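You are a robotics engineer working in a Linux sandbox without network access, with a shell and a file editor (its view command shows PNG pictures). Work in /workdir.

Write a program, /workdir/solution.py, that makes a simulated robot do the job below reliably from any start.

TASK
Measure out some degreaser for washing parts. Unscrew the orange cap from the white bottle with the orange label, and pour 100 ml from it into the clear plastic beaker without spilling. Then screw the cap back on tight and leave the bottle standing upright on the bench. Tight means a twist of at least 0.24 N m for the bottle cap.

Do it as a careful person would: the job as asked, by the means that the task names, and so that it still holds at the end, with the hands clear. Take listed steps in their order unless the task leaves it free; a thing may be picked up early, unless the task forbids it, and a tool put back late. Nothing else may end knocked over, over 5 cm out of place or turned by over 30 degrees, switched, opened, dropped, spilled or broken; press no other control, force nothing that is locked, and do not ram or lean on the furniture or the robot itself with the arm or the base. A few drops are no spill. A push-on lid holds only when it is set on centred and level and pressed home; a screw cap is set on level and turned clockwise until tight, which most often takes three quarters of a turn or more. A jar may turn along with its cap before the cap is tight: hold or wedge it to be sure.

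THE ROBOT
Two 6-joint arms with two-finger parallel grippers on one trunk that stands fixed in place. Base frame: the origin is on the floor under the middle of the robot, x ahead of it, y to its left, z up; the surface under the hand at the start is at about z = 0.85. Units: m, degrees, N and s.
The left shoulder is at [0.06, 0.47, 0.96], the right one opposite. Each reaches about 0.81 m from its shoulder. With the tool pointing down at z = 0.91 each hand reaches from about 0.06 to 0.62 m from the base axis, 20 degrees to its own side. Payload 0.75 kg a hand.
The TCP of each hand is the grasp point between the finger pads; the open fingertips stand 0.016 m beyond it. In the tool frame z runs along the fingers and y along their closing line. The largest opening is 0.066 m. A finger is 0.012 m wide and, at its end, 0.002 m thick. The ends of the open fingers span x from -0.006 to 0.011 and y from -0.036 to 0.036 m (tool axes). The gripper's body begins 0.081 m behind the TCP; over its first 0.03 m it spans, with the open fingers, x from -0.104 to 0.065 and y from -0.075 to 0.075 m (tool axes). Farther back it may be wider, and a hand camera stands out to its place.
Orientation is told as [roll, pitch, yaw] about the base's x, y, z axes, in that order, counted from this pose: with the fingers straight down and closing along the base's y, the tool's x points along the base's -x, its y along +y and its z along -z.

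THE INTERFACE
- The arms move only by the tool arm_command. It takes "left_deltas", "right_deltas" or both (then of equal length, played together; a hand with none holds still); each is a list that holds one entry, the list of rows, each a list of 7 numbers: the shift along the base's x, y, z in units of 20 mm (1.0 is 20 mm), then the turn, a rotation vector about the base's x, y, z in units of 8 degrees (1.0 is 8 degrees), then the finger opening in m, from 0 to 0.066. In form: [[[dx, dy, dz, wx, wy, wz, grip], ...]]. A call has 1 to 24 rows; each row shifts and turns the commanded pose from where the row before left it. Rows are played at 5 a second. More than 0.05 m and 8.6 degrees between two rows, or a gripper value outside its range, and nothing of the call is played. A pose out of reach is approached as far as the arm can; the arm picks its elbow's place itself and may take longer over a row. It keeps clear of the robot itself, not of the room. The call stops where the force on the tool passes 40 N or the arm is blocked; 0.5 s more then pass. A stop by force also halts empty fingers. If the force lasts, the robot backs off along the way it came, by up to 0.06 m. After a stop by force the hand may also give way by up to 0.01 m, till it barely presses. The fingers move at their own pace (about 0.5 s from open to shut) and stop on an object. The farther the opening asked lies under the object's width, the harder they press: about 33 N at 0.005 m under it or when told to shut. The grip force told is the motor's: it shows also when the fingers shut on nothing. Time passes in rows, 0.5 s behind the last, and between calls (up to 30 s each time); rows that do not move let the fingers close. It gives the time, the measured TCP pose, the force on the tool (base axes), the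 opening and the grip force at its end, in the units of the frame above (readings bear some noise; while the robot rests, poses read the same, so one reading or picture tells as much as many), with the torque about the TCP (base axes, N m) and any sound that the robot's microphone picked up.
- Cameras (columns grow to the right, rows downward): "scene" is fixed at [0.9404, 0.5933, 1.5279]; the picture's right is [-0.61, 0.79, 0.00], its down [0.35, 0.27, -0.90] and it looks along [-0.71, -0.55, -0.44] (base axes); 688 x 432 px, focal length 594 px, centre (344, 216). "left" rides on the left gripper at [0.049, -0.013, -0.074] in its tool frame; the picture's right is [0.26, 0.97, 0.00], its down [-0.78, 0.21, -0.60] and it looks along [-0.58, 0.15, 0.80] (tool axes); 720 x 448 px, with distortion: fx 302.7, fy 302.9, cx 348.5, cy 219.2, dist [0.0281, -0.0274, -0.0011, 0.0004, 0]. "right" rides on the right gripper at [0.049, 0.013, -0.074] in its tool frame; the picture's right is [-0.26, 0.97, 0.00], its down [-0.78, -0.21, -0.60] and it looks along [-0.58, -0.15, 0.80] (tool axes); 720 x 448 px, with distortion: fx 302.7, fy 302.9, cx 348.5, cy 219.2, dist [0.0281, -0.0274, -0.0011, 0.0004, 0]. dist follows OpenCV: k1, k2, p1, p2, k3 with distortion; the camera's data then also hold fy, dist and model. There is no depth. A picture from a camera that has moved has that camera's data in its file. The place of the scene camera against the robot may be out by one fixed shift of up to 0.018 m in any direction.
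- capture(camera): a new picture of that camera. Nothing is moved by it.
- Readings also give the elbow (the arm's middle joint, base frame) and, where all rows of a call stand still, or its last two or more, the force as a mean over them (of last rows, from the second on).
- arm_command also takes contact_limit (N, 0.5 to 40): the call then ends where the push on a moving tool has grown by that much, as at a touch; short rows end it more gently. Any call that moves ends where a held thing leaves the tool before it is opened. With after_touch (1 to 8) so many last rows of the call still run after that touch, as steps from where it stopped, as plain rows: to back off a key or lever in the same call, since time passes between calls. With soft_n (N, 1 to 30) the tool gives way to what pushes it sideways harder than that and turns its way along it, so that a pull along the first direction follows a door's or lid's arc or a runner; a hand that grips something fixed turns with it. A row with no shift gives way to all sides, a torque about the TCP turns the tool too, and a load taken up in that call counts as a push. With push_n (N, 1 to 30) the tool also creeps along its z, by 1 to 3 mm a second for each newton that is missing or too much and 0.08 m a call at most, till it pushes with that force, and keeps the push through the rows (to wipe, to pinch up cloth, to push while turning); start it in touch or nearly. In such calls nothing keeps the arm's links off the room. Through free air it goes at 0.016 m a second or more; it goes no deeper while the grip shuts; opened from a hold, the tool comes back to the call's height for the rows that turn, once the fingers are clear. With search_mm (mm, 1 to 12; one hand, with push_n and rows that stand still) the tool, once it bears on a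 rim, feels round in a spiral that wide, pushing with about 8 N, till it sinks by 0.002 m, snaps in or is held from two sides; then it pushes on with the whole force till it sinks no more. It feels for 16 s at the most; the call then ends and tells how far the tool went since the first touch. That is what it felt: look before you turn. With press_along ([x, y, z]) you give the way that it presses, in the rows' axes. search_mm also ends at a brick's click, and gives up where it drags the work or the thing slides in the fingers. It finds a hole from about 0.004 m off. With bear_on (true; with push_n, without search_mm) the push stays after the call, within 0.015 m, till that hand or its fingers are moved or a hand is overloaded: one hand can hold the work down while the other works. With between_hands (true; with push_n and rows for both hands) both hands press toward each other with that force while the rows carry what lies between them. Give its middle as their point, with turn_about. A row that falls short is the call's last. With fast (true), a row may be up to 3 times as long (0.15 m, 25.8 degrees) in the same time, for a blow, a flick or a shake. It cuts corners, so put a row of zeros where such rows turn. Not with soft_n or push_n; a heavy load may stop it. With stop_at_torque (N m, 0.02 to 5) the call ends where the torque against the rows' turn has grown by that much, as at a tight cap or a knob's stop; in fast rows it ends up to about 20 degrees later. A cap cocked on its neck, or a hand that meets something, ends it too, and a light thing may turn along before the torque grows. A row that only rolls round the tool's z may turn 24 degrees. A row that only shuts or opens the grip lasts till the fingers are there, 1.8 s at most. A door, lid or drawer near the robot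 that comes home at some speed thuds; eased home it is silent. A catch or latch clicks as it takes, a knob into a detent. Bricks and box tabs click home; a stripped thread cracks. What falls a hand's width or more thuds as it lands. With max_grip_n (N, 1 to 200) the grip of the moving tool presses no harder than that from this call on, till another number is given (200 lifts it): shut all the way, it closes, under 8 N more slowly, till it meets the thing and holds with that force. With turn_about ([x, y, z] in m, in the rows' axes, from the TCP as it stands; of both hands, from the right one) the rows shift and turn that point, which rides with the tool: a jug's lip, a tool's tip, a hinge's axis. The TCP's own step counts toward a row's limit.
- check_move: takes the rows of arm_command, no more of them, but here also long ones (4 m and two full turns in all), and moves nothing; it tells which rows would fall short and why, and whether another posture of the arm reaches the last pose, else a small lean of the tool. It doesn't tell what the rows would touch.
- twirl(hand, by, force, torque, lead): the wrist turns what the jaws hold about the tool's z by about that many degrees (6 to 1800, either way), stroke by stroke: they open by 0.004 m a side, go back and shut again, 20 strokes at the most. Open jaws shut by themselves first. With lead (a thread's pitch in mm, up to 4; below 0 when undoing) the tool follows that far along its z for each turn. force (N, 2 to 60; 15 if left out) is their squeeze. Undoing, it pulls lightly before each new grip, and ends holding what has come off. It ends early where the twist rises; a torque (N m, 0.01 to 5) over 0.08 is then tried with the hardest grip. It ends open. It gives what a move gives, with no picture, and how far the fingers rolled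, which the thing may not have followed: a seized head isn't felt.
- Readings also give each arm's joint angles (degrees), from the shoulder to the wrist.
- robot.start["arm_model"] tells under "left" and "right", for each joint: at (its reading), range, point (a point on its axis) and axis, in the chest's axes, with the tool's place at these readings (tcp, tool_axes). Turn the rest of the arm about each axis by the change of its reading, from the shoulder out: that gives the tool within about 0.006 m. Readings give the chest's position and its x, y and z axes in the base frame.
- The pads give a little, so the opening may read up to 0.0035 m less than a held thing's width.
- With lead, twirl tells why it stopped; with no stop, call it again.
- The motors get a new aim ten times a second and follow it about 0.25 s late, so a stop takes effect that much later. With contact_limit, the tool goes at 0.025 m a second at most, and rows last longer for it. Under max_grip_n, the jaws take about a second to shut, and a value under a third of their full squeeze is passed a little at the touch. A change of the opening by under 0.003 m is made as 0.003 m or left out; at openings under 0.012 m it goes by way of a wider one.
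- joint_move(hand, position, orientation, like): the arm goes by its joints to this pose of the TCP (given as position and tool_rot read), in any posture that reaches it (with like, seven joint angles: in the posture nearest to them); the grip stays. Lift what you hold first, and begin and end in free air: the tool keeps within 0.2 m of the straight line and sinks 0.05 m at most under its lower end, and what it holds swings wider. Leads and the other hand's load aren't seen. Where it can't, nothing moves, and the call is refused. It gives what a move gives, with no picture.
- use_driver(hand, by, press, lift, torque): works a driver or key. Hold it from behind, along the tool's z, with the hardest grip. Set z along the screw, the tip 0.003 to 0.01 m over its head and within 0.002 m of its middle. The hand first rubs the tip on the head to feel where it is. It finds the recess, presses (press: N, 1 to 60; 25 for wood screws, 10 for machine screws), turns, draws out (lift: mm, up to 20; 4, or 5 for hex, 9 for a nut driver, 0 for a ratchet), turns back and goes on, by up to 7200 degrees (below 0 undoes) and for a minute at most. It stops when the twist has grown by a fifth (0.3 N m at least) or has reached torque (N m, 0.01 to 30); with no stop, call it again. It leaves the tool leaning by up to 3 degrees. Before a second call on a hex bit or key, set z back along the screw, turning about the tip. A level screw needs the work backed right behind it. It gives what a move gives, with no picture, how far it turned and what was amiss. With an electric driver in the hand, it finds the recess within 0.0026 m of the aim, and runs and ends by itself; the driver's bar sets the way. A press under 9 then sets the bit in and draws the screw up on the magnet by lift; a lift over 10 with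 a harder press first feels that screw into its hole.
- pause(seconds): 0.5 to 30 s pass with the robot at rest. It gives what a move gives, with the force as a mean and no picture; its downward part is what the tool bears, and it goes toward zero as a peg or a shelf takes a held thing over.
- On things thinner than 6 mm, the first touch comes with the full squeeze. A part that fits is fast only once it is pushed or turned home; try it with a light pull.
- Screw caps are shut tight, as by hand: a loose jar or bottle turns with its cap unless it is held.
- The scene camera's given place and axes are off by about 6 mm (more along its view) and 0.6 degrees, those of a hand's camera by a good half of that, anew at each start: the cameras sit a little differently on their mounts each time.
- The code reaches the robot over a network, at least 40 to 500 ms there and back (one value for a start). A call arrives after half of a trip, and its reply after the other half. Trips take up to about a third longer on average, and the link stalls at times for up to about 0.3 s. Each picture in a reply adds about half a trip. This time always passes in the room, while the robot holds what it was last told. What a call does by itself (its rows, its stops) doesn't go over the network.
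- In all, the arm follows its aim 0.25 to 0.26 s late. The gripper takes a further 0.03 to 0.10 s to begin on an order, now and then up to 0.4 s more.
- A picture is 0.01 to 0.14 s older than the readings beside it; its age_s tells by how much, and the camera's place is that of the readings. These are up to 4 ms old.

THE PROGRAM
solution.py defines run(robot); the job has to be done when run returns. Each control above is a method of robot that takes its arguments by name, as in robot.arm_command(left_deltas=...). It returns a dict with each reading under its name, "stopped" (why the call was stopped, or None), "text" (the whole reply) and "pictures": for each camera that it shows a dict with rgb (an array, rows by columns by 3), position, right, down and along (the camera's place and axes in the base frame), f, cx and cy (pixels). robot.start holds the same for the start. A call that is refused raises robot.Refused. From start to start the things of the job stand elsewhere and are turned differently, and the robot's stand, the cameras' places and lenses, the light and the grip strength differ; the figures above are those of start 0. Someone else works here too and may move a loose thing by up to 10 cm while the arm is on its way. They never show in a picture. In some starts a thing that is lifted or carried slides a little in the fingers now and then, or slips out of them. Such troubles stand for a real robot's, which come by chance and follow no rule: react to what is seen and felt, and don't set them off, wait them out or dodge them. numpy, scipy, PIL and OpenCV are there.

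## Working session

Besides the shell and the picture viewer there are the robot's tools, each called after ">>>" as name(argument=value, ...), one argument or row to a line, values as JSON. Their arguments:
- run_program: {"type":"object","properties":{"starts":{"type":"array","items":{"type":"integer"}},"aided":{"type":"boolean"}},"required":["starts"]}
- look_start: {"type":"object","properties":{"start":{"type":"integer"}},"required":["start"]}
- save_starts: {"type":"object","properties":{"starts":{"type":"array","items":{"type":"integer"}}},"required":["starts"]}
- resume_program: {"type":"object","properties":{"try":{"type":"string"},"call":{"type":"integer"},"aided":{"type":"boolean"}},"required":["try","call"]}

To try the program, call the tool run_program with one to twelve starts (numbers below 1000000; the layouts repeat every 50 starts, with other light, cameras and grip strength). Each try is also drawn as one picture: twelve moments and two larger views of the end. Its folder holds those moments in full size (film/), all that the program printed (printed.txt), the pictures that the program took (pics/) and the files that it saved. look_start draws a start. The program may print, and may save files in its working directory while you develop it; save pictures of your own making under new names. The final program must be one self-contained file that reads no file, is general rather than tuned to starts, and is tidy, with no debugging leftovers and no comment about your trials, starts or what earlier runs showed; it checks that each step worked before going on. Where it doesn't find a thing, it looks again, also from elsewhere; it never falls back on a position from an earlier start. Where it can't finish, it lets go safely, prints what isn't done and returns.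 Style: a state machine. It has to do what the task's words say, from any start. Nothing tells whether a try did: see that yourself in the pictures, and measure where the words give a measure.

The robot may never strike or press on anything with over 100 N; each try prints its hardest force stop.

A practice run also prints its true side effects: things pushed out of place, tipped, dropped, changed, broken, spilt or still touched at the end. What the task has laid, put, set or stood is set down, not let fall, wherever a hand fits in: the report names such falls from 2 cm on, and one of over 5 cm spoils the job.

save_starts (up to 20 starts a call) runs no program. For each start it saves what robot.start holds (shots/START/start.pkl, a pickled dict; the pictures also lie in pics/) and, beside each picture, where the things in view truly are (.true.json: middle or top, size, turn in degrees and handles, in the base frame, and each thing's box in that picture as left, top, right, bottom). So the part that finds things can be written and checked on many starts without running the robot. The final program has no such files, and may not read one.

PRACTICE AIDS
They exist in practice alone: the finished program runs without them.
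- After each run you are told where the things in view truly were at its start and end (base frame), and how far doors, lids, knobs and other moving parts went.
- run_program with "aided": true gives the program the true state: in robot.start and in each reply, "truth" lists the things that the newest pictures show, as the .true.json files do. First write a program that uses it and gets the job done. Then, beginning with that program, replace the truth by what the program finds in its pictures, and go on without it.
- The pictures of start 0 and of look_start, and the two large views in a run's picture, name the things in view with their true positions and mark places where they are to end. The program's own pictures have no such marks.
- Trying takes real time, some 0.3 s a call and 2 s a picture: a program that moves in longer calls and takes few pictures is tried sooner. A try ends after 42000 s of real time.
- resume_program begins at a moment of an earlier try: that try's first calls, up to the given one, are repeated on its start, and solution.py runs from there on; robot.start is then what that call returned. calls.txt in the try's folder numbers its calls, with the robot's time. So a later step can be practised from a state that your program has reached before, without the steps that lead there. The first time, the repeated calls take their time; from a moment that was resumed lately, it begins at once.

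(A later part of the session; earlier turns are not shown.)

```bash
cd /workdir; cat src/g_job.py | head -420
```

```text
# ---------------------------------------------------------------- the job

WRIST_END, CAP_GRIP = 165, 0.002
BOTTLE_WIDTHS, CAP_WIDTHS = (0.056, 0.0655), (0.026, 0.037)
SAFE_TILT, LAST_TILT, PULSE, STOP_LAG = 58.0, 106.0, 5.0, 1.8
HOOK_TILT, HOOK_SHIFT = 8.0, 0.0045
TIGHT, FIRM = 0.29, 0.37
CAP_REST = np.array([0.40, 0.30, BENCH])
WATCH_RAY = (-0.25, 0.05, 1.0)
WATCHES = (((0.26, 0.34, 1.26), (0.45, 0.03, 0.93)), ((0.30, 0.20, 1.28), (0.45, -0.20, 0.90)),
           ((0.28, 0.40, 1.30), (0.45, 0.18, 0.93)), ((0.38, 0.28, 1.22), (0.42, -0.08, 0.90)))
MOST_VISITS = {"survey": 6, "fetch": 2, "unscrew": 6, "seat": 5, "tighten": 7, "let_go": 3}
MOST_POURS = 5


class Job:
    """The state machine. Each state is a method that checks its own work and returns the next state.

    Each arm reads the same spot differently. Places are kept as the right arm reads them.
    """

    def __init__(self, robot):
        self.rig = Rig(robot)
        self.left, self.right = self.rig.left, self.rig.right
        self.visits = Counter()
        self.bench = BENCH            # its height as the scene camera sees it
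        self.bottle = None            # the bottle where it stands, or last stood
        self.beaker_at = None         # the middle of the beaker's rim
        self.to_room = np.zeros(3)    # from the right arm's places to the scene camera's
        self.to_left = None           # from the right arm's places to the left arm's
        self.azimuth = None           # from where the right hand holds the standing bottle
        self.held = None              # the bottle in the right tool's frame
        self.label = None             # how its label looked to the right camera
        self.aloft = self.loose = False
        self.cap = None               # the cap in the left tool's frame, told as the bottle that it would close
        self.mouth = None             # the open bottle as the left camera last saw it
        self.beaker = None            # the beaker as the left camera last saw it
        self.rim = None               # where the rim has proved to be while pouring
        self.way = None               # from where the right hand pours
        self.tilt = self.reached = 0.0  # the bottle's tilt now, and when it last poured
        self.dry, self.wet = 0.0, False   # the tint of the beaker's wall before anything went in
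        self.volume, self.flow = 0.0, 0.0
        self.turned, self.idle = 0.0, 0.0  # how far the cap is screwed on, and the twist while it turned freely
        self.opened = self.dosed = self.tight = self.standing = False

    def run(self):
        state = self.survey
        while state:
            name = state.__name__
            self.visits[name] += 1
            if self.visits[name] > MOST_VISITS.get(name, 12):
                self.give_up()
                break
            try:
                state = state()
            except Setback as setback:
                print(f"{name}: {setback}")
                state = self.take_stock
        self.report()

    @property
    def to_pour(self):
        """After too many failed pours the bottle is at least closed again."""
        return not self.dosed and self.visits["carry"] < MOST_POURS

    # ------------------------------------------------------------ looking

    def watch(self, number=0):
        """Takes the left hand up and out of the way, to where it overlooks the bench."""
        eye, point = WATCHES[number]
        goal = gazing(np.array(eye), point, WATCH_RAY, (-1, 0, 0))
        if norm(goal.p - self.left.pose.p) > 0.03:
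            self.left.swing_to(goal)

    def views(self):
        """Pictures to search in, from ever more places."""
        yield self.rig.scene()
        for number in range(len(WATCHES)):
            self.watch(number)
            yield self.left.look()
            if number % 2:
                yield self.rig.scene()

    def find_both(self, view, near=None):
        """The capped bottle and the beaker, or None for each. The scene camera tells distance best by the bench's height."""
        bottle, beaker = None if self.opened or self.aloft else find_bottle(view), find_beaker(view, near)
        if view.on_hand:
            return bottle, beaker
        if bottle and beaker:
            self.bench = (bottle.p[2] + beaker.p[2]) / 2
        return bottle and grounded(view, bottle, CAP_MIDDLE, self.bench), beaker and grounded(view, beaker, RIM, self.bench)

    def survey(self):
        self.watch()
        bottle = beaker = None
        for view in self.views():
            bottle, beaker = (known or seen for known, seen in zip((bottle, beaker), self.find_both(view)))
            if bottle and beaker:
                self.bottle = Pose([*(bottle.at(CAP_MIDDLE) - self.to_room)[:2], BENCH])
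                self.beaker_at = beaker.at(RIM) - self.to_room
                self.watch()
                return self.approach
        raise Setback("the bottle is not to be seen" if bottle is None else "the beaker is not to be seen")

    def check_beaker(self):
        """Looks where the beaker stands now, measured from the bottle. If it is hidden, it is taken to have stayed."""
        for look in (self.rig.scene, self.left.look):
            view = look()
            bottle, beaker = self.find_both(view, self.beaker_at + self.to_room)
            shift = self.to_room
            if bottle and norm((bottle.at(CAP_MIDDLE) - self.bottle.at(CAP_MIDDLE))[:2]) < 0.07:
                shift = (bottle.at(CAP_MIDDLE) - self.bottle.at(CAP_MIDDLE)) * [1, 1, 0]
            if not view.on_hand:
                self.beaker_at, self.to_room = self.beaker_at + self.to_room - shift, shift
            if beaker:
                self.beaker_at = beaker.at(RIM) - shift
                return

    # ------------------------------------------------------------ taking the bottle

    def hover(self, azimuth, height, back, within):
        """Brings the right hand to a place by the bottle and looks. Returns how far the top was from where it was thought."""
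        cap = self.bottle.at(CAP_MIDDLE)
        goal = side_grip(cap, azimuth, cap[2] - BENCH - CAP_MIDDLE + height, back)
        self.right.go(goal.turned(swing(UP, self.bottle.axis)), 0.02 if back else 0.01, within, 6)
        seen = (track_open_bottle if self.opened else track_bottle)(self.right.look(), self.bottle)
        if seen is None:
            raise Setback("the right hand does not see the bottle")
        self.bottle = seen if back < 0.1 else Pose(seen.at(CAP_MIDDLE) - CAP_MIDDLE * UP)
        return norm(seen.at(CAP_MIDDLE) - cap)

    def approach(self):
        """Looks at the bottle from well before it and chooses the way to it."""
        if self.right.read("joint angles")[5] > 0:
            self.right.swing_to(Pose([0.42, -0.27, 1.11], pointing(28, 0)))
        straight = bearing(self.bottle.p - SHOULDER["right"]) - 8
        self.right.go(side_grip(self.bottle.p, straight, 0.245, 0.2), 0.04, 0.02)
        self.hover(straight, 0.18, 0.2, 0.008)
        if not self.choose_way():
            return self.fetch
        return self.straddle if self.hover(self.azimuth, 0.175, 0.08, 0.004) < 0.025 else self.approach

    def choose_way(self):
        self.check_beaker()
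        way = berth(self.bottle.p, self.beaker_at)
        if way:
            self.azimuth = way[1]
        return way is not None

    def fetch(self):
        """Where the right hand has no way to the bottle, the left one carries it by its cap to a better place."""
        left, seen = self.left, Pose([*(self.bottle.p + self.to_room)[:2], BENCH])
        shift = (stand_for(self.bottle.p, self.beaker_at, self.to_room, self.to_room)[0] - self.bottle.p) * [1, 1, 0]
        axes = cap_grip(seen.p, seen.p + shift)
        left.swing_to(Pose(seen.at(CAP_TOP + 0.04) - 0.07 * axes[:, 2], axes))
        for back in (0.04, 0.02, 0.0, 0.0):
            seen = self.sight_cap(seen)
            left.go(Pose(seen.at(CAP_TOP - 0.004) - back * axes[:, 2], axes), 0.008, 0.002)
        left.grip(0.0)
        if not left.holds(CAP_WIDTHS):
            raise Setback("the left hand missed the cap")
        left.rise(0.018)
        left.go(left.pose.shifted(shift), 0.012, 0.008)
        left.land()
        self.free_left()
        left.go(left.pose.shifted(-0.06 * axes[:, 2]), 0.015, 0.02, 1)
        return self.survey

    def straddle(self):
        """The bottle is as wide as the open fingers, so they go round its neck and slide down over the shoulder."""
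        if not self.opened and not self.choose_way():
            return self.approach
        miss = self.hover(self.azimuth, 0.175, 0.08, 0.004)
        if miss > 0.012:
            return self.straddle if miss < 0.03 or self.opened else self.approach
        self.hover(self.azimuth, 0.170, 0.0, 0.003)
        for _ in range(3):
            if self.hover(self.azimuth, 0.150, 0.0, 0.0015) < 0.002:
                break
        return self.grasp

    def grasp(self):
        right = self.right
        start, neck = right.pose, self.bottle.at(0.150)
        for drop in (0.023, 0.150 - GRIP_HEIGHT):
            right.go(Pose(neck - drop * UP, start.R), 0.005, 0.003, 3)
        right.grip(0.0)
        if not right.holds(BOTTLE_WIDTHS):
            raise Setback("the right hand missed the bottle")
        view = right.look()
        self.held, self.loose = Pose([GRIP_HEIGHT, 0, 0], turn([0, -90, 0])), False
        if not self.opened:
            self.fit_hold(view, 0.012, 6)
        self.label = label_of(view, view.tool @ self.held)
        self.bottle = right.pose @ self.held
        return self.bring

    def fit_hold(self, view, slide, lean):
        """Measures how the bottle lies in the right hand. False if the picture does not tell."""
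        seen, (top, white) = refind(view, view.tool @ self.held, open_bottle if self.opened else closed_bottle, 0.15, slide, lean)
        if top > 0.5 and white > 0.4:
            self.held = view.tool.inverse @ seen
        return top > 0.5 and white > 0.4

    def check_hold(self):
        """Sees by its label whether the bottle has slid in the right hand, and if so, whether it is still held well."""
        if not self.right.holds(BOTTLE_WIDTHS):
            raise Setback("the bottle is not in the right hand")
        view = self.right.look()
        if label_moved(label_of(view, view.tool @ self.held), self.label):
            print("the bottle has slid in the fingers")
            firm = self.fit_hold(view, 0.035, 12) and self.held.inverse.p[2] < GRIP_HEIGHT + 0.014
            self.loose = not firm and self.visits["regrip"] < 3
            self.label = label_of(view, view.tool @ self.held)

    def regrip(self):
        """Lets the standing bottle go, to take it anew."""
        height, self.held = self.held.inverse.p[2], None
        self.right.grip(OPEN)
        self.right.rise(max(0.160 - height, 0.02))
        self.bottle = Pose(self.bottle.at(CAP_MIDDLE) - CAP_MIDDLE * UP)
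        return self.straddle

    # ------------------------------------------------------------ moving the bottle

    def clearance(self, tool):
        """How far the right hand and the bottle in it would be from the beaker."""
        return gap_to(self.beaker_at, tool.place(np.vstack([HAND_SHAPE, self.held.place(surface(BODY))])))

    def lift(self):
        """Takes the bottle off the bench. Far out the shoulder is too weak for that, so the bottle is slid in first."""
        arm, height, self.aloft = self.right, self.right.pose.p[2], True
        for _ in range(7):
            outward = (arm.pose.p - SHOULDER["right"]) * [1, 1, 0]
            while norm(outward) < LIFTING_REACH + 0.025 and arm.aim.p[2] - arm.pose.p[2] < 0.06:
                if not arm.nudge(0.012 * UP, pace=0.006):
                    break
                if arm.pose.p[2] > height + 0.008:
                    return
            ways = [-0.018 * heading(bearing(outward) + off) for off in (0, -25, 25, -50, 50)]
            ways = [way for way in ways if self.clearance(arm.pose.shifted(way)) > 0.01]
            if not ways or not arm.holds(BOTTLE_WIDTHS):
                break
            arm.nudge((arm.pose.p[2] + 0.035 - arm.aim.p[2]) * UP)
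            arm.nudge(ways[0], pace=0.004)
        raise Setback("the right arm does not lift the bottle")

    def bring(self):
        """Stands the bottle where the left hand reaches its top from above."""
        self.check_beaker()
        to_left = self.to_room if self.to_left is None else self.to_left
        place, azimuth = stand_for(self.bottle.p, self.beaker_at, self.to_room, to_left)
        shift = (place - self.bottle.p) * [1, 1, 0]
        if norm(shift) > 0.005 and not self.aloft:
            self.lift()
        if self.aloft:
            self.check_hold()
            self.bottle = self.bottle.turned(turn((azimuth - self.azimuth) * UP)).shifted(shift)
            self.azimuth = azimuth
            self.move_over_stand()
            self.set_down()
        if self.loose:
            return self.regrip
        if not self.opened:
            return self.centre
        return self.carry if self.to_pour else self.offer

    def move_over_stand(self):
        """Carries the bottle just over the bench, or high where the beaker is in the way."""
        start, goal = self.right.pose, holding(self.bottle.shifted(0.02 * UP), self.azimuth, self.held)
        if start.p[2] > goal.p[2] + 0.04 or min(map(self.clearance, between(start, goal, 8))) < 0.012:
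            goal = goal.shifted((RIM + 0.01) * UP)
            self.right.go(start.shifted(max(goal.p[2] - start.p[2], 0) * UP), 0.01, 0.008)
        self.right.go(goal, 0.015, 0.008, 3)

    def set_down(self):
        self.check_hold()
        goal = holding(self.bottle, self.azimuth, self.held)
        if self.right.pose.p[2] > goal.p[2] + 0.05:
            self.right.go(goal.shifted(0.04 * UP), 0.008, 0.006, 3)
        self.right.land()
        self.check_hold()
        self.aloft, self.bottle = False, Pose((self.right.pose @ self.held).p, self.bottle.R)

    # ------------------------------------------------------------ taking the cap off

    def in_line(self, bottle, height):
        """The left tool's pose on the bottle's axis at some height, rolled as it is now."""
        now = self.left.pose
        return Pose(bottle.at(height), swing(now.axis, -bottle.axis) @ now.R)

    def sight_cap(self, guess):
        seen = track_bottle(self.left.look(), guess)
        if seen is None:
            raise Setback("the left hand does not see the cap")
        return seen

    def centre(self):
        """Brings the open left hand over the cap."""
        place = np.r_[(self.bottle.p + (self.to_room if self.to_left is None else self.to_left))[:2], BENCH]
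        azimuth = bearing(place - SHOULDER["left"])
        self.left.swing_to(Pose(place + (CAP_TOP + 0.075) * UP - 0.02 * heading(azimuth), pointing(azimuth, 82)))
        seen = self.sight_cap(Pose(place))
        known, self.to_left = self.to_left is not None, seen.at(CAP_TOP) - CAP_TOP * UP - self.bottle.p
        if not known and room("left", self.in_line(seen, CAP_TOP + 0.04)) < 12:
            return self.bring
        self.left.go(self.in_line(seen, CAP_TOP + 0.04), 0.015, 0.004)
        return self.unscrew if self.to_pour else self.retake

    def take_cap(self, wrist):
        """Shuts the left hand on the cap, along the bottle's axis and with the wrist at some angle."""
        left, self.cap = self.left, None
        if left.opening != OPEN:
            left.grip(OPEN)
        left.roll(left.wrist - wrist)
        seen = self.sight_cap(Pose(self.bottle.p + self.to_left))
        if left.pose.p[2] > seen.at(CAP_TOP + 0.025)[2]:
            left.go(self.in_line(seen, CAP_TOP + 0.022), 0.01, 0.002)
            seen = self.sight_cap(seen)
        for _ in range(4):
            goal = self.in_line(seen, CAP_TOP + CAP_GRIP)
            if norm(goal.p - left.pose.p) < 0.0015 and angle(goal.axis, left.pose.axis) < 0.8:
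                break
            left.go(goal, 0.006, 0.0008, 6)
            seen = self.sight_cap(seen)
        cap = left.pose.inverse @ seen
        left.grip(0.0)
        if not left.holds(CAP_WIDTHS):
            raise Setback("the left hand missed the cap")
        self.cap = cap

    def pull_cap(self):
        """Lifts the cap gently. Where it holds on to the bottle, the hand goes back down."""
        left = self.left
        start, bottle_height = left.pose, self.right.pose.p[2]
        for _ in range(8):
            left.nudge(-0.008 * start.axis, pace=0.004)
            if self.right.pose.p[2] > bottle_height + 0.004 or not left.holds(CAP_WIDTHS):
                break
            if left.pose.p[2] > start.p[2] + 0.02:
                self.opened, self.mouth = True, start @ self.cap
                self.sight_mouth(0.008)
                left.go(left.pose.shifted(0.04 * UP), 0.015, 0.015)
                return True
        if left.holds(CAP_WIDTHS):
            left.go(start, 0.005, 0.002)
        return False

    def unscrew(self):
        """Turns the cap as far as the wrist goes. If it doesn't come off then, it gets another turn."""
        self.take_cap(-WRIST_END)
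        self.left.roll(-2 * WRIST_END, -0.0025, 15)
        if not self.pull_cap():
            return self.unscrew
        return self.carry if self.to_pour else self.offer

    def past_cap(self, settle=0.5):
        """A picture of the left camera, with the cap in the fingers masked out. Notes where the cap has shifted."""
        view = self.left.look(settle)
        if not self.left.holds(CAP_WIDTHS):
            raise Setback("the cap is not in the left hand")
        fingers, view.hidden = view.hidden, np.zeros_like(view.hidden)
        cap, (sure,) = refind(view, view.tool @ self.cap, loose_cap, CAP_MIDDLE, 0.003, 1.0)
        if sure > 0.5:
            self.cap = self.cap.shifted(view.tool.inverse.place(cap.at(CAP_MIDDLE)) - self.cap.at(CAP_MIDDLE))
        if sure < 0.7:
            other, (surer,) = refind(view, view.tool @ self.cap, loose_cap, CAP_MIDDLE, 0.012, 20)
            if surer > max(sure + 0.05, 0.65):
                cap, self.cap = other, view.tool.inverse @ other
        view.hidden = fingers
        view.hide(cap.place(surface(CAP)), 2)
        return view

    def sight_mouth(self, slide):
        view = self.past_cap()
        for reach in (slide, slide + 0.025):
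            seen, (ring, white, *_) = refind(view, self.mouth, open_bottle, MOUTH, reach, 4)
            if ring > 0.5 and white > 0.4:
                self.mouth = seen
                return
        raise Setback("the left hand does not see the open bottle")

    # ------------------------------------------------------------ pouring

    def over_beaker(self, tilt, rise=0.0):
        return tipped(spout(self.rim, self.way, tilt) + rise * UP, self.way, tilt, self.held)

    def carry(self):
        """Takes the open bottle upright to a place over the beaker."""
        self.left.swing_to(PARK)
        self.check_beaker()
        self.rim = np.array([*self.beaker_at[:2], self.bottle.p[2] + RIM])
        self.way = pour_way(self.rim, self.held)
        self.lift()
        self.check_hold()
        if not self.loose:
            start = self.right.pose
            inward = -0.03 * unit(start.p - SHOULDER["right"])
            self.right.go(Pose([*(start.p + inward)[:2], self.over_beaker(0, 0.03).p[2]], start.R), 0.01, 0.008)
            self.check_hold()
        if self.loose:
            return self.bring
        self.right.go(self.over_beaker(0, 0.03), 0.015, 0.008)
        return self.take_aim

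    def sight_beaker(self, view, still):
        """Finds the beaker anew. If it is farther off than 'still' it has been moved, and the rim's place follows."""
        seen = track_beaker(view, self.beaker)
        if seen is None:
            raise Setback("the left hand does not see the beaker")
        shift, self.beaker = (seen.at(RIM) - self.beaker.at(RIM)) * [1, 1, 0], seen
        if norm(shift) > still:
            self.rim, self.beaker_at, self.dry = self.rim + shift, self.beaker_at + shift, 0.0
        return norm(shift) > still

    def sight_spout(self, view, *slides):
        """Measures the rim's place from the bottle's mouth, if the picture shows it."""
        read, level = self.right.pose @ self.held, swing(UP, self.beaker.axis)
```

```bash
cd /workdir; sed -n 420,740p src/g_job.py
```

```text
        read, level = self.right.pose @ self.held, swing(UP, self.beaker.axis)
        guess = read.turned(level, self.rim).shifted(self.beaker.at(RIM) - self.rim)
        for slide in slides if view.shows(view.project(guess.at(MOUTH)), 15) else ():
            seen, (ring, white, *_) = refind(view, guess, open_bottle, MOUTH, slide)
            if ring > 0.7 and white > 0.5:
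                self.rim = read.at(MOUTH) - level.T @ (seen.at(MOUTH) - self.beaker.at(RIM))
                return True
        return False

    def take_aim(self):
        """Tilts the bottle short of pouring and sets it over the beaker, as one picture shows both."""
        self.beaker = Pose([*(self.beaker_at + self.to_room)[:2], BENCH])
        self.left.swing_to(lookout(self.beaker.at(0.075), 0.37, 36))
        if self.sight_beaker(self.past_cap(), 0.045):
            return self.follow_beaker
        for tilt in (20, 40, SAFE_TILT):
            self.tilt = tilt
            self.right.go(self.over_beaker(tilt, 0.025), 0.012, 0.008, 2)
        self.check_hold()
        if self.loose:
            return self.put_back
        for slides in ((0.06, 0.025), (0.015, 0.04)):
            view = self.past_cap()
            if self.sight_beaker(view, 0.015):
                return self.follow_beaker
            if not self.sight_spout(view, *slides):
                raise Setback("the left hand does not see the bottle's mouth")
            self.right.go(self.over_beaker(self.tilt), 0.008, 0.004)
        self.left.go(lookout(self.beaker.at(0.035), 0.27, 33), 0.012, 0.006)
        view = self.past_cap()
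        if self.sight_beaker(view, 0.03):
            raise Setback("the beaker was moved")
        if self.wet:
            return self.resume
        self.dry = wall_tint(view, self.beaker)
        return self.pour

    def follow_beaker(self):
        print("the beaker was moved")
        self.set_upright()
        self.left.swing_to(PARK)
        self.way = pour_way(self.rim, self.held)
        self.right.go(self.over_beaker(0, 0.03), 0.012, 0.008)
        return self.take_aim

    def tip(self, tilt):
        """Rolls the bottle to some tilt and keeps its mouth over the beaker."""
        miss = self.over_beaker(tilt).p - self.right.pose.p
        spin, self.tilt = (self.tilt - tilt) * self.right.aim.axis, tilt
        if not self.right.nudge(miss * (norm(miss) > 0.005), spin, 0.01):
            raise Setback("the right arm was stopped while pouring")

    def rock(self, spins):
        """Tilts the bottle by the wrist alone, by so many degrees in each row."""
        if not self.right.follow([(np.zeros(3), -spin * self.right.aim.axis) for spin in spins]):
            raise Setback("the right arm was stopped while pouring")
        self.tilt += sum(spins)

    def gauge(self):
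        """Reads the level, and keeps track of the beaker and the bottle's mouth."""
        view = self.past_cap(0)
        if not self.right.holds(BOTTLE_WIDTHS):
            raise Setback("the bottle is not in the right hand")
        if self.sight_beaker(view, 0.012):
            raise Setback("the beaker was moved")
        volume = volume_of(wall_tint(view, self.beaker) - self.dry)
        self.wet = self.wet or volume > 0
        self.sight_spout(view, 0.012, 0.035)
        return volume

    def pour(self):
        """Tilts on while the level rises too slowly. The stream makes waves, so it is stopped well short of the dose."""
        marks, unread = [], 0
        now = tipped_at = self.rig.time
        while self.tilt < LAST_TILT:
            volume = self.gauge()
            tilt = self.reached = self.tilt
            cycle, now = self.rig.time - now, self.rig.time
            unread = unread + 1 if marks and not volume else 0
            self.flow = 8.0
            if volume:
                marks = [mark for mark in marks if mark[0] > now - 6.5] + [(now, volume)]
                if len(marks) > 2:
                    times, volumes = np.transpose(marks)
                    self.flow, volume = np.polyfit(times - now, volumes, 1)
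            if unread > 1 or volume + (STOP_LAG + cycle) * np.clip(self.flow, 3.5, 10) > DOSE - 8:
                self.rock([-PULSE / 2] * 2)
                return self.top_up
            if not marks:
                tilt, tipped_at = tilt + max((88 - tilt) / 8, min(0.6 * cycle, 1.1)), now
            elif self.flow < 2.4 and now > tipped_at + 5:
                tilt, tipped_at = tilt + 1, now
            self.tip(tilt)
        raise Setback("the bottle gives no more")

    def resume(self):
        """Goes on with a pour that was broken off, from a little short of its tilt."""
        goal, self.flow = self.reached - PULSE - 1.5, 0.0
        while self.tilt < goal:
            self.tip(min(self.tilt + 4, goal))
            self.gauge()
        return self.top_up

    def top_up(self):
        """Reads the calm level and adds what is missing in pulses. 'gain' is what a pulse of full length is thought to give."""
        gain, share = 3.2 * np.clip(self.flow, 4, 10), 0.0
        for _ in range(14):
            self.rig.call("pause", seconds=2.0)
            volume = self.gauge()
            if volume < self.volume - 15:
                raise Setback("the level is not to be read")
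            if share:
                gain = max(0.6 * (volume - self.volume) / share, 0.5 * gain)
            self.volume, missing = volume, DOSE - volume
            if missing < 2.5:
                self.dosed = True
                return self.put_back
            if missing > 40:
                self.tip(self.tilt + PULSE)
                return self.pour
            self.tip(self.tilt + np.clip((missing - gain) / 18, 0.3 * (gain < missing), 1))
            rows = int(np.clip(16 * missing / gain - 2, 0, 14))
            share, self.reached = (rows + 2) / 16, self.tilt + PULSE
            self.rock([PULSE / 5] * 5 + [0] * rows + [-PULSE / 5] * 5)
        raise Setback("the level does not reach the dose")

    def set_upright(self):
        for tilt in (75, 66, SAFE_TILT, 40, 20, 0):
            if tilt < self.tilt:
                self.right.go(self.over_beaker(tilt, min(0.001 * (85 - tilt), 0.03)), 0.012, 0.008, 2)
                self.tilt = tilt

    def put_back(self):
        self.set_upright()
        if norm(self.left.pose.p - PARK.p) > 0.04:
            self.left.go(self.left.pose.shifted(0.06 * UP + 0.2 * (PARK.p - self.left.pose.p)), 0.02, 0.02, 2)
            self.left.swing_to(PARK)
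        return self.bring

    # ------------------------------------------------------------ putting the cap on

    def over_mouth(self, lift):
        """The left tool's pose with the cap in line with the bottle and so far over its seat."""
        cap = self.left.pose @ self.cap
        tool = self.left.pose.turned(swing(cap.axis, self.mouth.axis), cap.at(CAP_MIDDLE))
        return tool.shifted(self.mouth.at(CAP_MIDDLE + lift) - cap.at(CAP_MIDDLE))

    def cap_gap(self):
        """How high the cap in the left hand is over its seat."""
        return float((self.left.pose @ self.cap).at(CAP_MIDDLE)[2] - self.mouth.at(CAP_MIDDLE)[2])

    def offer(self):
        """Brings the cap over the mouth, with the wrist wound back."""
        left, self.mouth = self.left, Pose(self.bottle.p + self.to_left)
        azimuth = bearing(self.mouth.p - SHOULDER["left"])
        left.swing_to(Pose(self.mouth.at(CAP_TOP + 0.075) - 0.015 * heading(azimuth), pointing(azimuth, 82, -WRIST_END + 15)))
        left.roll(left.wrist - WRIST_END)
        self.sight_mouth(0.03)
        left.go(self.over_mouth(0.045), 0.012, 0.004)
        self.sight_mouth(0.008)
        self.to_left = self.mouth.at(CAP_TOP) - CAP_TOP * UP - self.bottle.p
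        return self.seat

    def hook(self, low):
        """Lowers the cap aslant, with its skirt beyond one side of the neck, draws it back against the neck and levels it."""
        left = self.left
        goal = self.over_mouth(0.022)
        goal = goal.turned(turn(HOOK_TILT * np.cross(UP, low)), (goal @ self.cap).at(CAP[0][0])).shifted(HOOK_SHIFT * low)
        left.go(goal, 0.008, 0.002)
        left.steer(goal.p - left.pose.p)
        left.nudge((0.007 - self.cap_gap()) * UP, pace=0.003)
        left.rub(-0.010 * low, 0.003)
        goal = self.over_mouth(self.cap_gap() - 0.008)
        left.nudge(goal.p - left.pose.p, turn_of(goal.R @ left.pose.R.T), 0.003)

    def seat(self):
        """Gets the cap down over the neck. Where it stays on the rim, the next try is from another side."""
        left = self.left
        for attempt in range(3):
            left.go(self.over_mouth(0.028), 0.008, 0.002)
            self.sight_mouth(0.005)
            self.hook(heading(bearing(left.pose.p - SHOULDER["left"]) + 90 + 120 * attempt))
            self.past_cap()
            if self.cap_gap() < 0.0075:
                self.opened, self.turned = False, 0.0
                askew = norm(self.cap.at(CAP_MIDDLE)[:2]) > 0.003 or angle(self.cap.axis, -UP) > 4
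                return self.retake if askew else self.tighten
            left.rise(0.012)
        raise Setback("the cap does not go onto the neck")

    def retake(self):
        self.take_cap(WRIST_END)
        self.left.nudge((self.left.pose.p[2] - 0.002 - self.left.aim.p[2]) * UP, pace=0.005)
        return self.tighten

    def tighten(self):
        """Screws the cap down till the twist rises, then on in small steps till it is firm or the wrist is at its end."""
        left, start, free = self.left, self.left.wrist, True
        if not self.turned:
            left.roll(40, 0.0004)
            self.idle = float(np.clip(left.twist, 0.03, 0.10))
            free = left.roll(160, 0.0015, 14, stop_at_torque=0.2)
        if free:
            left.roll(left.wrist + WRIST_END - 12, 0.0008, 2.5, stop_at_torque=0.12)
        twists = [0.0]
        while left.wrist > -WRIST_END - 5 and twists[-1] < FIRM and len(twists) < 20:
            left.roll(1.5)
            twists.append(left.twist - self.idle)
        self.turned += start - left.wrist
        if not left.holds(CAP_WIDTHS):
            raise Setback("the left hand slipped off the cap")
        if np.mean(twists[-2:]) > TIGHT or twists[-1] > FIRM:
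            if self.turned < 150 and self.visits["seat"] < 3:
                print("the cap has jammed on its thread")
                return self.unscrew
            self.tight = True
            return self.let_go
        if max(twists) < 0.1 and self.pull_cap():
            print("the cap has not taken its thread")
            return self.offer
        return self.retake

    # ------------------------------------------------------------ letting go

    def free_left(self):
        """Opens the left hand and takes it up from the bottle."""
        left, self.cap = self.left, None
        left.grip(OPEN)
        if left.pose.p[2] < BENCH + CAP_TOP + 0.06:
            left.go(left.pose.shifted(0.06 * UP), 0.012, 0.01)

    def raise_right(self, height):
        """Opens the right hand and lets it slide up the bottle to some height over its foot."""
        self.held = None
        self.right.grip(OPEN)
        self.right.rise(self.bottle.p[2] + height - self.right.pose.p[2])

    def withdraw_right(self):
        right = self.right
        if norm((right.pose.p - self.bottle.p)[:2]) < 0.06:
            self.raise_right(0.163)
            right.go(right.pose.shifted(0.03 * UP - 0.1 * right.pose.axis), 0.015, 0.03, 1)

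    def let_go(self):
        """The open right fingers still rub on the bottle, so the left hand holds it down while they slide off upward."""
        if self.held:
            self.raise_right(0.138)
        self.free_left()
        self.withdraw_right()
        seen = self.sight_cap(Pose(self.bottle.p + self.to_left))
        self.standing = angle(seen.axis, UP) < 15
        self.left.swing_to(PARK)
        return None

    # ------------------------------------------------------------ setbacks

    def take_stock(self):
        """Stops any flow, sees what each hand still holds and goes on with what is left to do."""
        left, right = self.left, self.right
        if self.held and not right.holds(BOTTLE_WIDTHS):
            print("the bottle has slipped from the right hand")
            self.bottle = Pose([*right.pose.p[:2], self.bottle.p[2]])
            self.held, self.aloft, self.tilt = None, False, 0.0
        if self.tilt > 70:
            self.rock([-4] * 3)
        self.set_upright()
        if self.tight:
            return self.let_go
        if self.opened and not left.holds(CAP_WIDTHS):
            print("the cap has slipped from the left hand")
            return self.give_up
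        if not self.opened:
            if self.held is None and left.holds(CAP_WIDTHS):
                left.land()
            self.free_left()
        if self.held:
            return self.put_back
        if self.bottle:
            self.withdraw_right()
        return self.straddle if self.opened else self.survey

    def lay_cap(self):
        left, azimuth = self.left, bearing(CAP_REST - SHOULDER["left"])
        left.go(left.pose.shifted(0.05 * UP), 0.012, 0.015)
        left.swing_to(Pose(CAP_REST + 0.2 * UP, pointing(azimuth, 88)))
        left.go(Pose(CAP_REST + 0.06 * UP, pointing(azimuth, 88)), 0.015, 0.008)
        left.land()

    def give_up(self):
        """Sets down what the hands hold and takes them away."""
        with suppress(Setback):
            if self.aloft:
                self.put_back()
                self.move_over_stand()
                self.right.land()
                self.aloft = False
        with suppress(Setback):
            if self.opened and self.left.holds(CAP_WIDTHS):
                self.lay_cap()
        with suppress(Setback):
            self.free_left()
            self.left.swing_to(PARK)
        with suppress(Setback):
            if self.bottle and not self.aloft:
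                self.withdraw_right()

    def report(self):
        checks = ((self.dosed, f"the dose is not poured (about {self.volume:.0f} ml are in the beaker)"),
                  (self.volume < 1.1 * DOSE, f"too much was poured (about {self.volume:.0f} ml)"),
                  (self.tight, "the cap is not screwed back on tight"),
                  (self.standing, "the bottle was not seen standing free"))
        faults = [text for good, text in checks if not good]
        print("Not done: " + "; ".join(faults) if faults else f"Done: about {self.volume:.0f} ml poured, cap tight, bottle standing")


def run(robot):
    Job(robot).run()
```

```bash
cd /workdir; cat src/e_arms.py src/f_plan.py src/d_level.py
```

```text
# ---------------------------------------------------------------- arms

SHOULDER = {"left": np.array([0.06, 0.47, 0.96]), "right": np.array([0.06, -0.47, 0.96])}
UPPER_ARM, FOREARM, HAND, ELBOW_SET = 0.3059, 0.300, 0.200, 11.31
JOINT_LIMITS = np.array([(-175, 175), (-104, 70), (-90, 90), (22, 178), (-175, 175), (-105, 126), (-175, 175)])
WRIST_BEND = {"left": 1, "right": -1}
DOWN = np.diag([-1.0, 1.0, -1.0])
OPEN = 0.066


def pointing(azimuth, pitch, roll=0.0):
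    """Tool axes with the fingers toward 'azimuth', 'pitch' below level, rolled about their own line."""
    return turn(azimuth * UP) @ turn([0, pitch - 90, 0]) @ DOWN @ turn(roll * UP)


def told(axes):
    """Tool axes as the robot tells them: roll, pitch and yaw."""
    m = axes @ DOWN
    yaw = bearing(m[:, 0])
    m = turn(-yaw * UP) @ m
    return [bearing([m[1, 1], -m[1, 2]]), bearing([m[0, 0], -m[2, 0]]), yaw]


def joints_for(side, pose):
    """The joint angles at a tool pose, in the posture that this arm works in; None if out of reach."""
    wrist = pose.at(-HAND) - SHOULDER[side]
    cosine = (wrist @ wrist - UPPER_ARM ** 2 - FOREARM ** 2) / (2 * UPPER_ARM * FOREARM)
    if abs(cosine) > 1:
        return None
    elbow = math.acos(cosine)
    upper = angle(wrist, UP) - math.degrees(math.atan2(FOREARM * math.sin(elbow), UPPER_ARM + FOREARM * cosine))
    forearm = turn(bearing(wrist) * UP) @ turn([0, upper + math.degrees(elbow), 0])
    hand = forearm.T @ pose.R
    twist, bend, roll = bearing(hand[:, 2]), angle(hand[:, 2], UP), bearing(hand[2] * [-1, 1, 0])
    if WRIST_BEND[side] < 0:
        twist, bend, roll = twist + 180, -bend, roll + 180
    mirror = -WRIST_BEND[side]
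    angles = [mirror * bearing(wrist), upper - ELBOW_SET, 0, math.degrees(elbow) + ELBOW_SET, mirror * twist, bend, mirror * roll]
    return (np.array(angles) + 180) % 360 - 180


def room(side, pose):
    """Degrees left at a tool pose to the nearest joint limit, or to a straight wrist, where the arm sticks."""
    angles = joints_for(side, pose)
    if angles is None:
        return -90.0
    return min((angles - JOINT_LIMITS[:, 0]).min(), (JOINT_LIMITS[:, 1] - angles).min(),
               abs(angles[5]) - 6, 110 - abs(angles[4]))


def between(a, b, count):
    """Poses along the straight way from a to b."""
    spin = turn_of(b.R @ a.R.T)
    return [Pose(a.p + t * (b.p - a.p), turn(t * spin) @ a.R) for t in np.linspace(0, 1, count)]


class Arm:
    """One arm. Its soft joints leave the tool off its aim, so goals are reached by the readings."""

    def __init__(self, rig, side):
        self.rig, self.side = rig, side
        self.aim = self.pose
        self.opening = OPEN if self.read("grip_force") < 5 else 0.0
        self.camera_error, self.camera_known = np.zeros(3), 0.5

    def read(self, name):
        return self.rig.readings[f"{self.side}_{name}"]

    @property
    def pose(self):
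        return Pose(self.read("position"), Rotation.from_euler("xyz", self.read("tool_rot"), degrees=True).as_matrix() @ DOWN)

    @property
    def width(self):
        return self.read("gripper_width")

    @property
    def wrist(self):
        return self.read("joint angles")[6]

    @property
    def twist(self):
        """The torque against a clockwise roll."""
        return -float(np.dot(self.read("ft_torque"), self.pose.axis))

    def holds(self, widths):
        return self.opening == 0 and widths[0] < self.width < widths[1]

    def look(self, settle=0.5):
        """A picture of this hand's camera, whose true place is taken from where it sees the open fingers."""
        if settle:
            self.rig.call("pause", seconds=settle)
        picture, tool = self.rig.picture(self.side), self.pose
        if self.camera_known < 0.85 and self.opening == OPEN and self.width > OPEN - 0.0005:
            error, known = camera_error(View(picture), tool)
            if known > self.camera_known:
                self.camera_error, self.camera_known = error, known
        return View({**picture, "position": picture["position"] + tool.R @ self.camera_error}, tool, self.width)

    def follow(self, steps, **options):
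        """Shifts and turns the aim by a (shift, spin) for each row. False if the arm was stopped or fell short."""
        rows = [[float(x) for x in (*np.divide(shift, 0.02), *np.divide(spin, 8), self.opening)] for shift, spin in steps]
        for done in range(0, len(rows), 24):
            reply = self.rig.call("arm_command", **{f"{self.side}_deltas": [rows[done:done + 24]]}, **options)
            if reply["stopped"] or "out of reach" in reply["text"]:
                self.aim = self.pose
                return False
        for shift, spin in steps:
            self.aim = self.aim.turned(turn(spin)).shifted(shift)
        return True

    def play(self, shift, spin, count, **options):
        return self.follow([(np.divide(shift, count), np.divide(spin, count))] * count, **options)

    def nudge(self, shift, spin=(0.0, 0.0, 0.0), pace=0.01, **options):
        """Moves the aim by 'pace' a row at most."""
        count = math.ceil(max(norm(shift) / pace, norm(spin) / min(8.0, 400 * pace), 1))
        return self.play(shift, spin, count, **options)

    def go(self, goal, pace=0.02, within=0.004, tries=4):
        """Goes straight to a pose in free air, till the readings lie within so much of it. The aim leads only so far."""
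        for _ in range(tries):
            shift, spin = goal.p - self.pose.p, turn_of(goal.R @ self.pose.R.T)
            if norm(shift) < within and norm(spin) < 400 * within:
                break
            aim = np.clip(self.aim.p + shift, goal.p - [0.03, 0.03, 0.015], goal.p + [0.03, 0.03, 0.08])
            if not self.nudge(aim - self.aim.p, spin, pace):
                raise Setback(f"the {self.side} arm was stopped on its way")

    def rise(self, height):
        """Goes straight up. The aim has to lead by some centimetres before the shoulder's friction gives."""
        goal = self.pose.p[2] + height
        while self.pose.p[2] < goal - 0.003:
            lead = self.aim.p[2] - self.pose.p[2]
            if lead > 0.075 or not self.nudge(np.clip(goal - self.pose.p[2], 0.006, 0.02) * UP, pace=0.005):
                raise Setback(f"the {self.side} hand does not rise")

    def land(self):
        """Lowers what the hand holds till the hand no longer follows its aim."""
        heights = [self.pose.p[2]]
        while len(heights) < 30:
            self.nudge(-0.006 * UP, pace=0.003)
            heights.append(self.pose.p[2])
            under_way = heights[0] - heights[-1] > 0.005
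            if len(heights) > 2 and heights[-3] - heights[-1] < 0.003 and self.aim.p[2] < heights[-1] + 0.012 * under_way:
                return
        raise Setback(f"the {self.side} hand does not feel the bench")

    def flex(self, shift):
        """The step that moves the tool sideways by the wrist alone, whose light joints follow finer than the arm's."""
        lever = HAND * self.aim.axis
        spin = np.degrees(np.cross(lever, shift)) / HAND ** 2
        return np.cross(np.radians(spin), lever), spin

    def steer(self, shift):
        """Moves the tool a little sideways, till the readings have gone that far or something holds it."""
        goal, asked = self.pose.p + shift, np.zeros(3)
        for _ in range(6):
            step = self.flex(goal - self.pose.p)
            if norm(step[0]) < 0.0005 or norm(asked) > norm(shift) + 0.002:
                break
            self.follow([step])
            asked += step[0]

    def rub(self, shift, advance, count=18):
        """Moves sideways and along the tool's z, rolling to and fro so that what it holds slides rather than sticks."""
        step, spin = self.flex(shift / count)
        self.follow([(step + self.aim.axis * advance / count, spin + self.aim.axis * (8 if row % 6 < 3 else -8)) for row in range(count)])

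    def roll(self, degrees, advance=0.0, rate=20.0, **options):
        """Turns the wrist alone about the tool's z and moves along it."""
        return self.play(advance * self.aim.axis, degrees * self.aim.axis, math.ceil(abs(degrees) / rate), **options)

    def swing_to(self, goal):
        """Goes by the joints, which also gets the wrist into its working posture. Where that is refused, it starts from higher up."""
        angles = joints_for(self.side, goal)
        if angles is None:
            raise Setback(f"the {self.side} arm does not reach that far")
        for _ in range(3):
            with suppress(Setback):
                self.rig.call("joint_move", hand=self.side, position=goal.p.tolist(), orientation=told(goal.R), like=angles.tolist())
                self.aim = goal
                return
            self.go(self.pose.shifted(0.04 * UP + 0.25 * (goal.p - self.pose.p)), 0.015, 0.015, 2)
        self.go(goal, 0.02, 0.015)

    def grip(self, opening):
        self.opening = opening
        self.play(np.zeros(3), np.zeros(3), 3)


class Rig:
    """The robot with its latest readings."""

    def __init__(self, robot):
        self.robot, self.readings = robot, dict(robot.start)
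        self.left, self.right = Arm(self, "left"), Arm(self, "right")

    def call(self, name, **arguments):
        try:
            reply = getattr(self.robot, name)(**arguments)
        except self.robot.Refused as refusal:
            raise Setback(f"{name} was refused: {refusal}") from None
        self.readings.update(reply)
        return reply

    @property
    def time(self):
        return self.readings["time_s"]

    def picture(self, camera):
        return self.call("capture", camera=camera)["pictures"][camera]

    def scene(self):
        return View(self.picture("scene"))


# ---------------------------------------------------------------- planning

GRIP_HEIGHT = 0.100
NEAREST_STAND, FREE_FRONT = 0.385, 0.44
LEFT_REACH, LIFTING_REACH = 0.455, 0.70
STREAM_THROW = 0.012
# (tilt, height of the mouth over the rim): as low as bottle and hand allow, since a long stream scatters.
SPOUT = ((0, 0.216), (20, 0.21), (40, 0.175), (58, 0.122), (66, 0.082), (70, 0.062), (75, 0.05), (82, 0.039), (90, 0.032), (100, 0.028))
GAZE_RAY = (-0.18, 0.32, 1.0)
CAMERA = np.array([0.0486, -0.0129, -0.0741])
PARK = Pose([0.30, 0.45, 1.17], pointing(0, 80, -90))


def block(xs, ys, zs):
    return np.stack(np.meshgrid(*(np.linspace(a, b, math.ceil((b - a) / 0.02) + 1) for a, b in (xs, ys, zs))), -1).reshape(-1, 3)


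HAND_SHAPE = np.vstack([finger(1, OPEN), finger(-1, OPEN), finger(1, OPEN) * [1, 0.8, 0.75], finger(-1, OPEN) * [1, 0.8, 0.75],
                        block((-0.036, 0.036), (-0.075, 0.075), (-0.111, -0.07)),
                        block((-0.104, 0.065), (-0.035, 0.035), (-0.111, -0.07)),
                        block((-0.04, 0.04), (-0.045, 0.045), (-0.25, -0.111))])


def gap_to(beaker_at, points):
    """The least distance from some points to the beaker."""
    beside = np.linalg.norm(points[:, :2] - beaker_at[:2], axis=1) - RIM_RADIUS
    return float(np.hypot(np.maximum(beside, 0), np.maximum(points[:, 2] - BENCH - RIM, 0)).min())


def side_grip(place, azimuth, height=GRIP_HEIGHT, back=0.0):
    """The right tool's pose at a bottle that stands at 'place'. Far back it dips, as its camera looks upward."""
    return Pose([place[0], place[1], BENCH + height] - back * heading(azimuth), pointing(azimuth, 15 * (back > 0.1)))


def berth(place, beaker_at):
    """(cost, azimuth) of the best way for the right hand to hold a bottle at 'place'; None if there is none."""
    straight = bearing(place - SHOULDER["right"])
    options = []
    for azimuth in straight + np.arange(-60, 41, 4):
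        poses = [side_grip(place, azimuth, *at) for at in ((GRIP_HEIGHT, 0), (0.175, 0), (0.175, 0.08))]
        gap = gap_to(beaker_at, poses[0].place(HAND_SHAPE))
        ease = min(room("right", pose) for pose in poses)
        if gap > 0.005 and ease > 4 and poses[2].at(-HAND)[0] > 0.10:
            options.append((abs(azimuth - straight + 8) / 40 + 80 * max(0.04 - gap, 0) + max(14 - ease, 0) / 8, azimuth))
    return min(options, default=None)


def stand_for(bottle_at, beaker_at, to_room, to_left):
    """(place, azimuth) where both hands can work on the bottle, clear of the beaker and of the bench's edge.

    Places are as the right arm reads them; the shifts take them to the room's and to the left arm's.
    """
    xs = np.arange(min(bottle_at[0], NEAREST_STAND - to_room[0]), 0.47, 0.012)
    options = []
    for x, y in [bottle_at[:2]] + [(x, y) for x in xs for y in np.arange(0.08, 0.25, 0.012)]:
        place = np.array([x, y, BENCH])
        stretch = norm((place + to_left - SHOULDER["left"])[:2]) - LEFT_REACH
        way = berth(place, beaker_at) if -0.06 < stretch < 0.02 or not options and stretch < 0 else None
        if way and norm((place - beaker_at)[:2]) > 0.12:
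            distance = norm((place - bottle_at)[:2])
            strain = 80 * max(stretch, 0) + 40 * max(norm((place - SHOULDER["right"])[:2]) - LIFTING_REACH, 0)
            options.append((way[0] + 8 * distance + (distance > 0) + strain, len(options), place, way[1]))
    if not options:
        raise Setback("no place is free where both hands reach the bottle")
    return min(options)[2:]


def cap_grip(start, goal):
    """The best axes of the left tool for carrying the bottle by its cap from one place to another."""
    straight = bearing(start - SHOULDER["left"])

    def merit(axes):
        poses = [Pose(place + (CAP_TOP + rise) * UP, axes) for place in (start, (start + goal) / 2, goal) for rise in (0, 0.06)]
        return min(min(room("left", pose) for pose in poses), 18) - angle(axes[:, 2], -UP) / 20

    return max((pointing(straight + off, pitch) for off in (0, 15, 30) for pitch in range(25, 86, 5)), key=merit)


def holding(bottle, azimuth, held):
    """The right tool's pose that puts the held bottle at some pose."""
    axes = pointing(azimuth, 0)
    axes = swing(axes @ held.axis, bottle.axis) @ axes
    return Pose(bottle.p - axes @ held.p, axes)


def gazing(eye, point, ray, up):
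    """The left tool's pose with its camera at 'eye', 'point' along 'ray' and upward toward 'up' (tool axes)."""
    def frame(ahead, above):
        side = unit(np.cross(ahead, above))
        return np.c_[unit(ahead), side, np.cross(unit(ahead), side)]

    axes = frame(np.subtract(point, eye), UP) @ frame(ray, up).T
    return Pose(eye - axes @ CAMERA, axes)


def spout(rim, azimuth, tilt):
    """Where the bottle's mouth belongs at some tilt."""
    return rim + np.interp(tilt, *np.transpose(SPOUT)) * UP - STREAM_THROW * heading(azimuth + 90)


def tipped(mouth, azimuth, tilt, held):
    """The right tool's pose with the bottle tilted to the left and its mouth at some place."""
    axes = pointing(azimuth, 0, -tilt)
    return Pose(mouth - axes @ held.at(MOUTH), axes)


def pour_way(rim, held):
    """The best azimuth of the right hand for pouring. The bottle's foot swings low, so it keeps to the bench's free front."""
    straight = bearing(rim - SHOULDER["right"])

    def merit(azimuth):
        poses = [tipped(spout(rim, azimuth, tilt), azimuth, tilt, held) for tilt in (0, 50, 75, 100)]
        behind = max(0.14 - min(pose.at(-HAND)[0] for pose in poses), 0)
        beyond = max((poses[-1] @ held).p[0] - max(rim[0] - 0.03, FREE_FRONT), 0)
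        return min(min(room("right", pose) for pose in poses), 20) - abs(azimuth - straight + 25) / 6 - 200 * behind - 600 * beyond

    return max(straight + np.arange(-70, 11, 2), key=merit)


def lookout(point, nearest, elevation):
    """The left tool's pose for watching the beaker past the cap in its fingers."""
    straight, options = bearing(SHOULDER["left"] - point), []
    for distance in np.arange(nearest, 0.52, 0.01):
        for azimuth in straight + np.arange(-30, 31, 10):
            sight = math.cos(math.radians(elevation)) * heading(azimuth) + math.sin(math.radians(elevation)) * UP
            pose = gazing(point + distance * sight, point, GAZE_RAY, (0, 1, 0))
            ease = min(room("left", pose), room("left", pose.shifted(0.04 * UP)), 20)
            options.append((150 * distance + abs(azimuth - straight) / 10 - ease + 200 * max(0.26 - pose.p[0], 0), len(options), pose))
    return min(options)[2]


# ---------------------------------------------------------------- reading the level

LEVELS = np.arange(-0.004, 0.042, 0.00025)
POOL_RADIUS, POOL_FLOOR, ML_PER_METRE = 0.040, 0.001, 5100.0


def wall_tint(view, pose):
    """How blue the picture is along the beaker's far wall, a row for each of LEVELS; nan where it is hidden."""
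    around = np.radians(bearing(pose.inverse.place(view.eye)) + np.arange(130, 231))
    points = np.stack(np.broadcast_arrays(POOL_RADIUS * np.cos(around), POOL_RADIUS * np.sin(around), LEVELS[:, None]), -1)
    uv = view.project(pose.place(points))
    colours = np.log(sample(view.smooth, uv) + 15)
    return np.where(view.shows(uv), colours[..., 2] - colours[..., 0], np.nan)


def volume_of(tint):
    """The liquid is bluer than the bench behind it: its level lies where the tint falls. A shallow pool reads as nothing."""
    tint = tint[:, np.isfinite(tint).all(0)]
    if tint.shape[1] < 30:
        raise Setback("the level is not in view")
    fall = -gaussian_filter1d(np.median(tint, 1), 4, order=1, mode="nearest") * (LEVELS > POOL_FLOOR + 0.003)
    if fall.max() < 0.0055:
        return 0.0
    weight = np.maximum(fall - 0.6 * fall.max(), 0) * (abs(LEVELS - LEVELS[fall.argmax()]) < 0.003)
    return float(np.average(LEVELS, weights=weight) - POOL_FLOOR) * ML_PER_METRE
```

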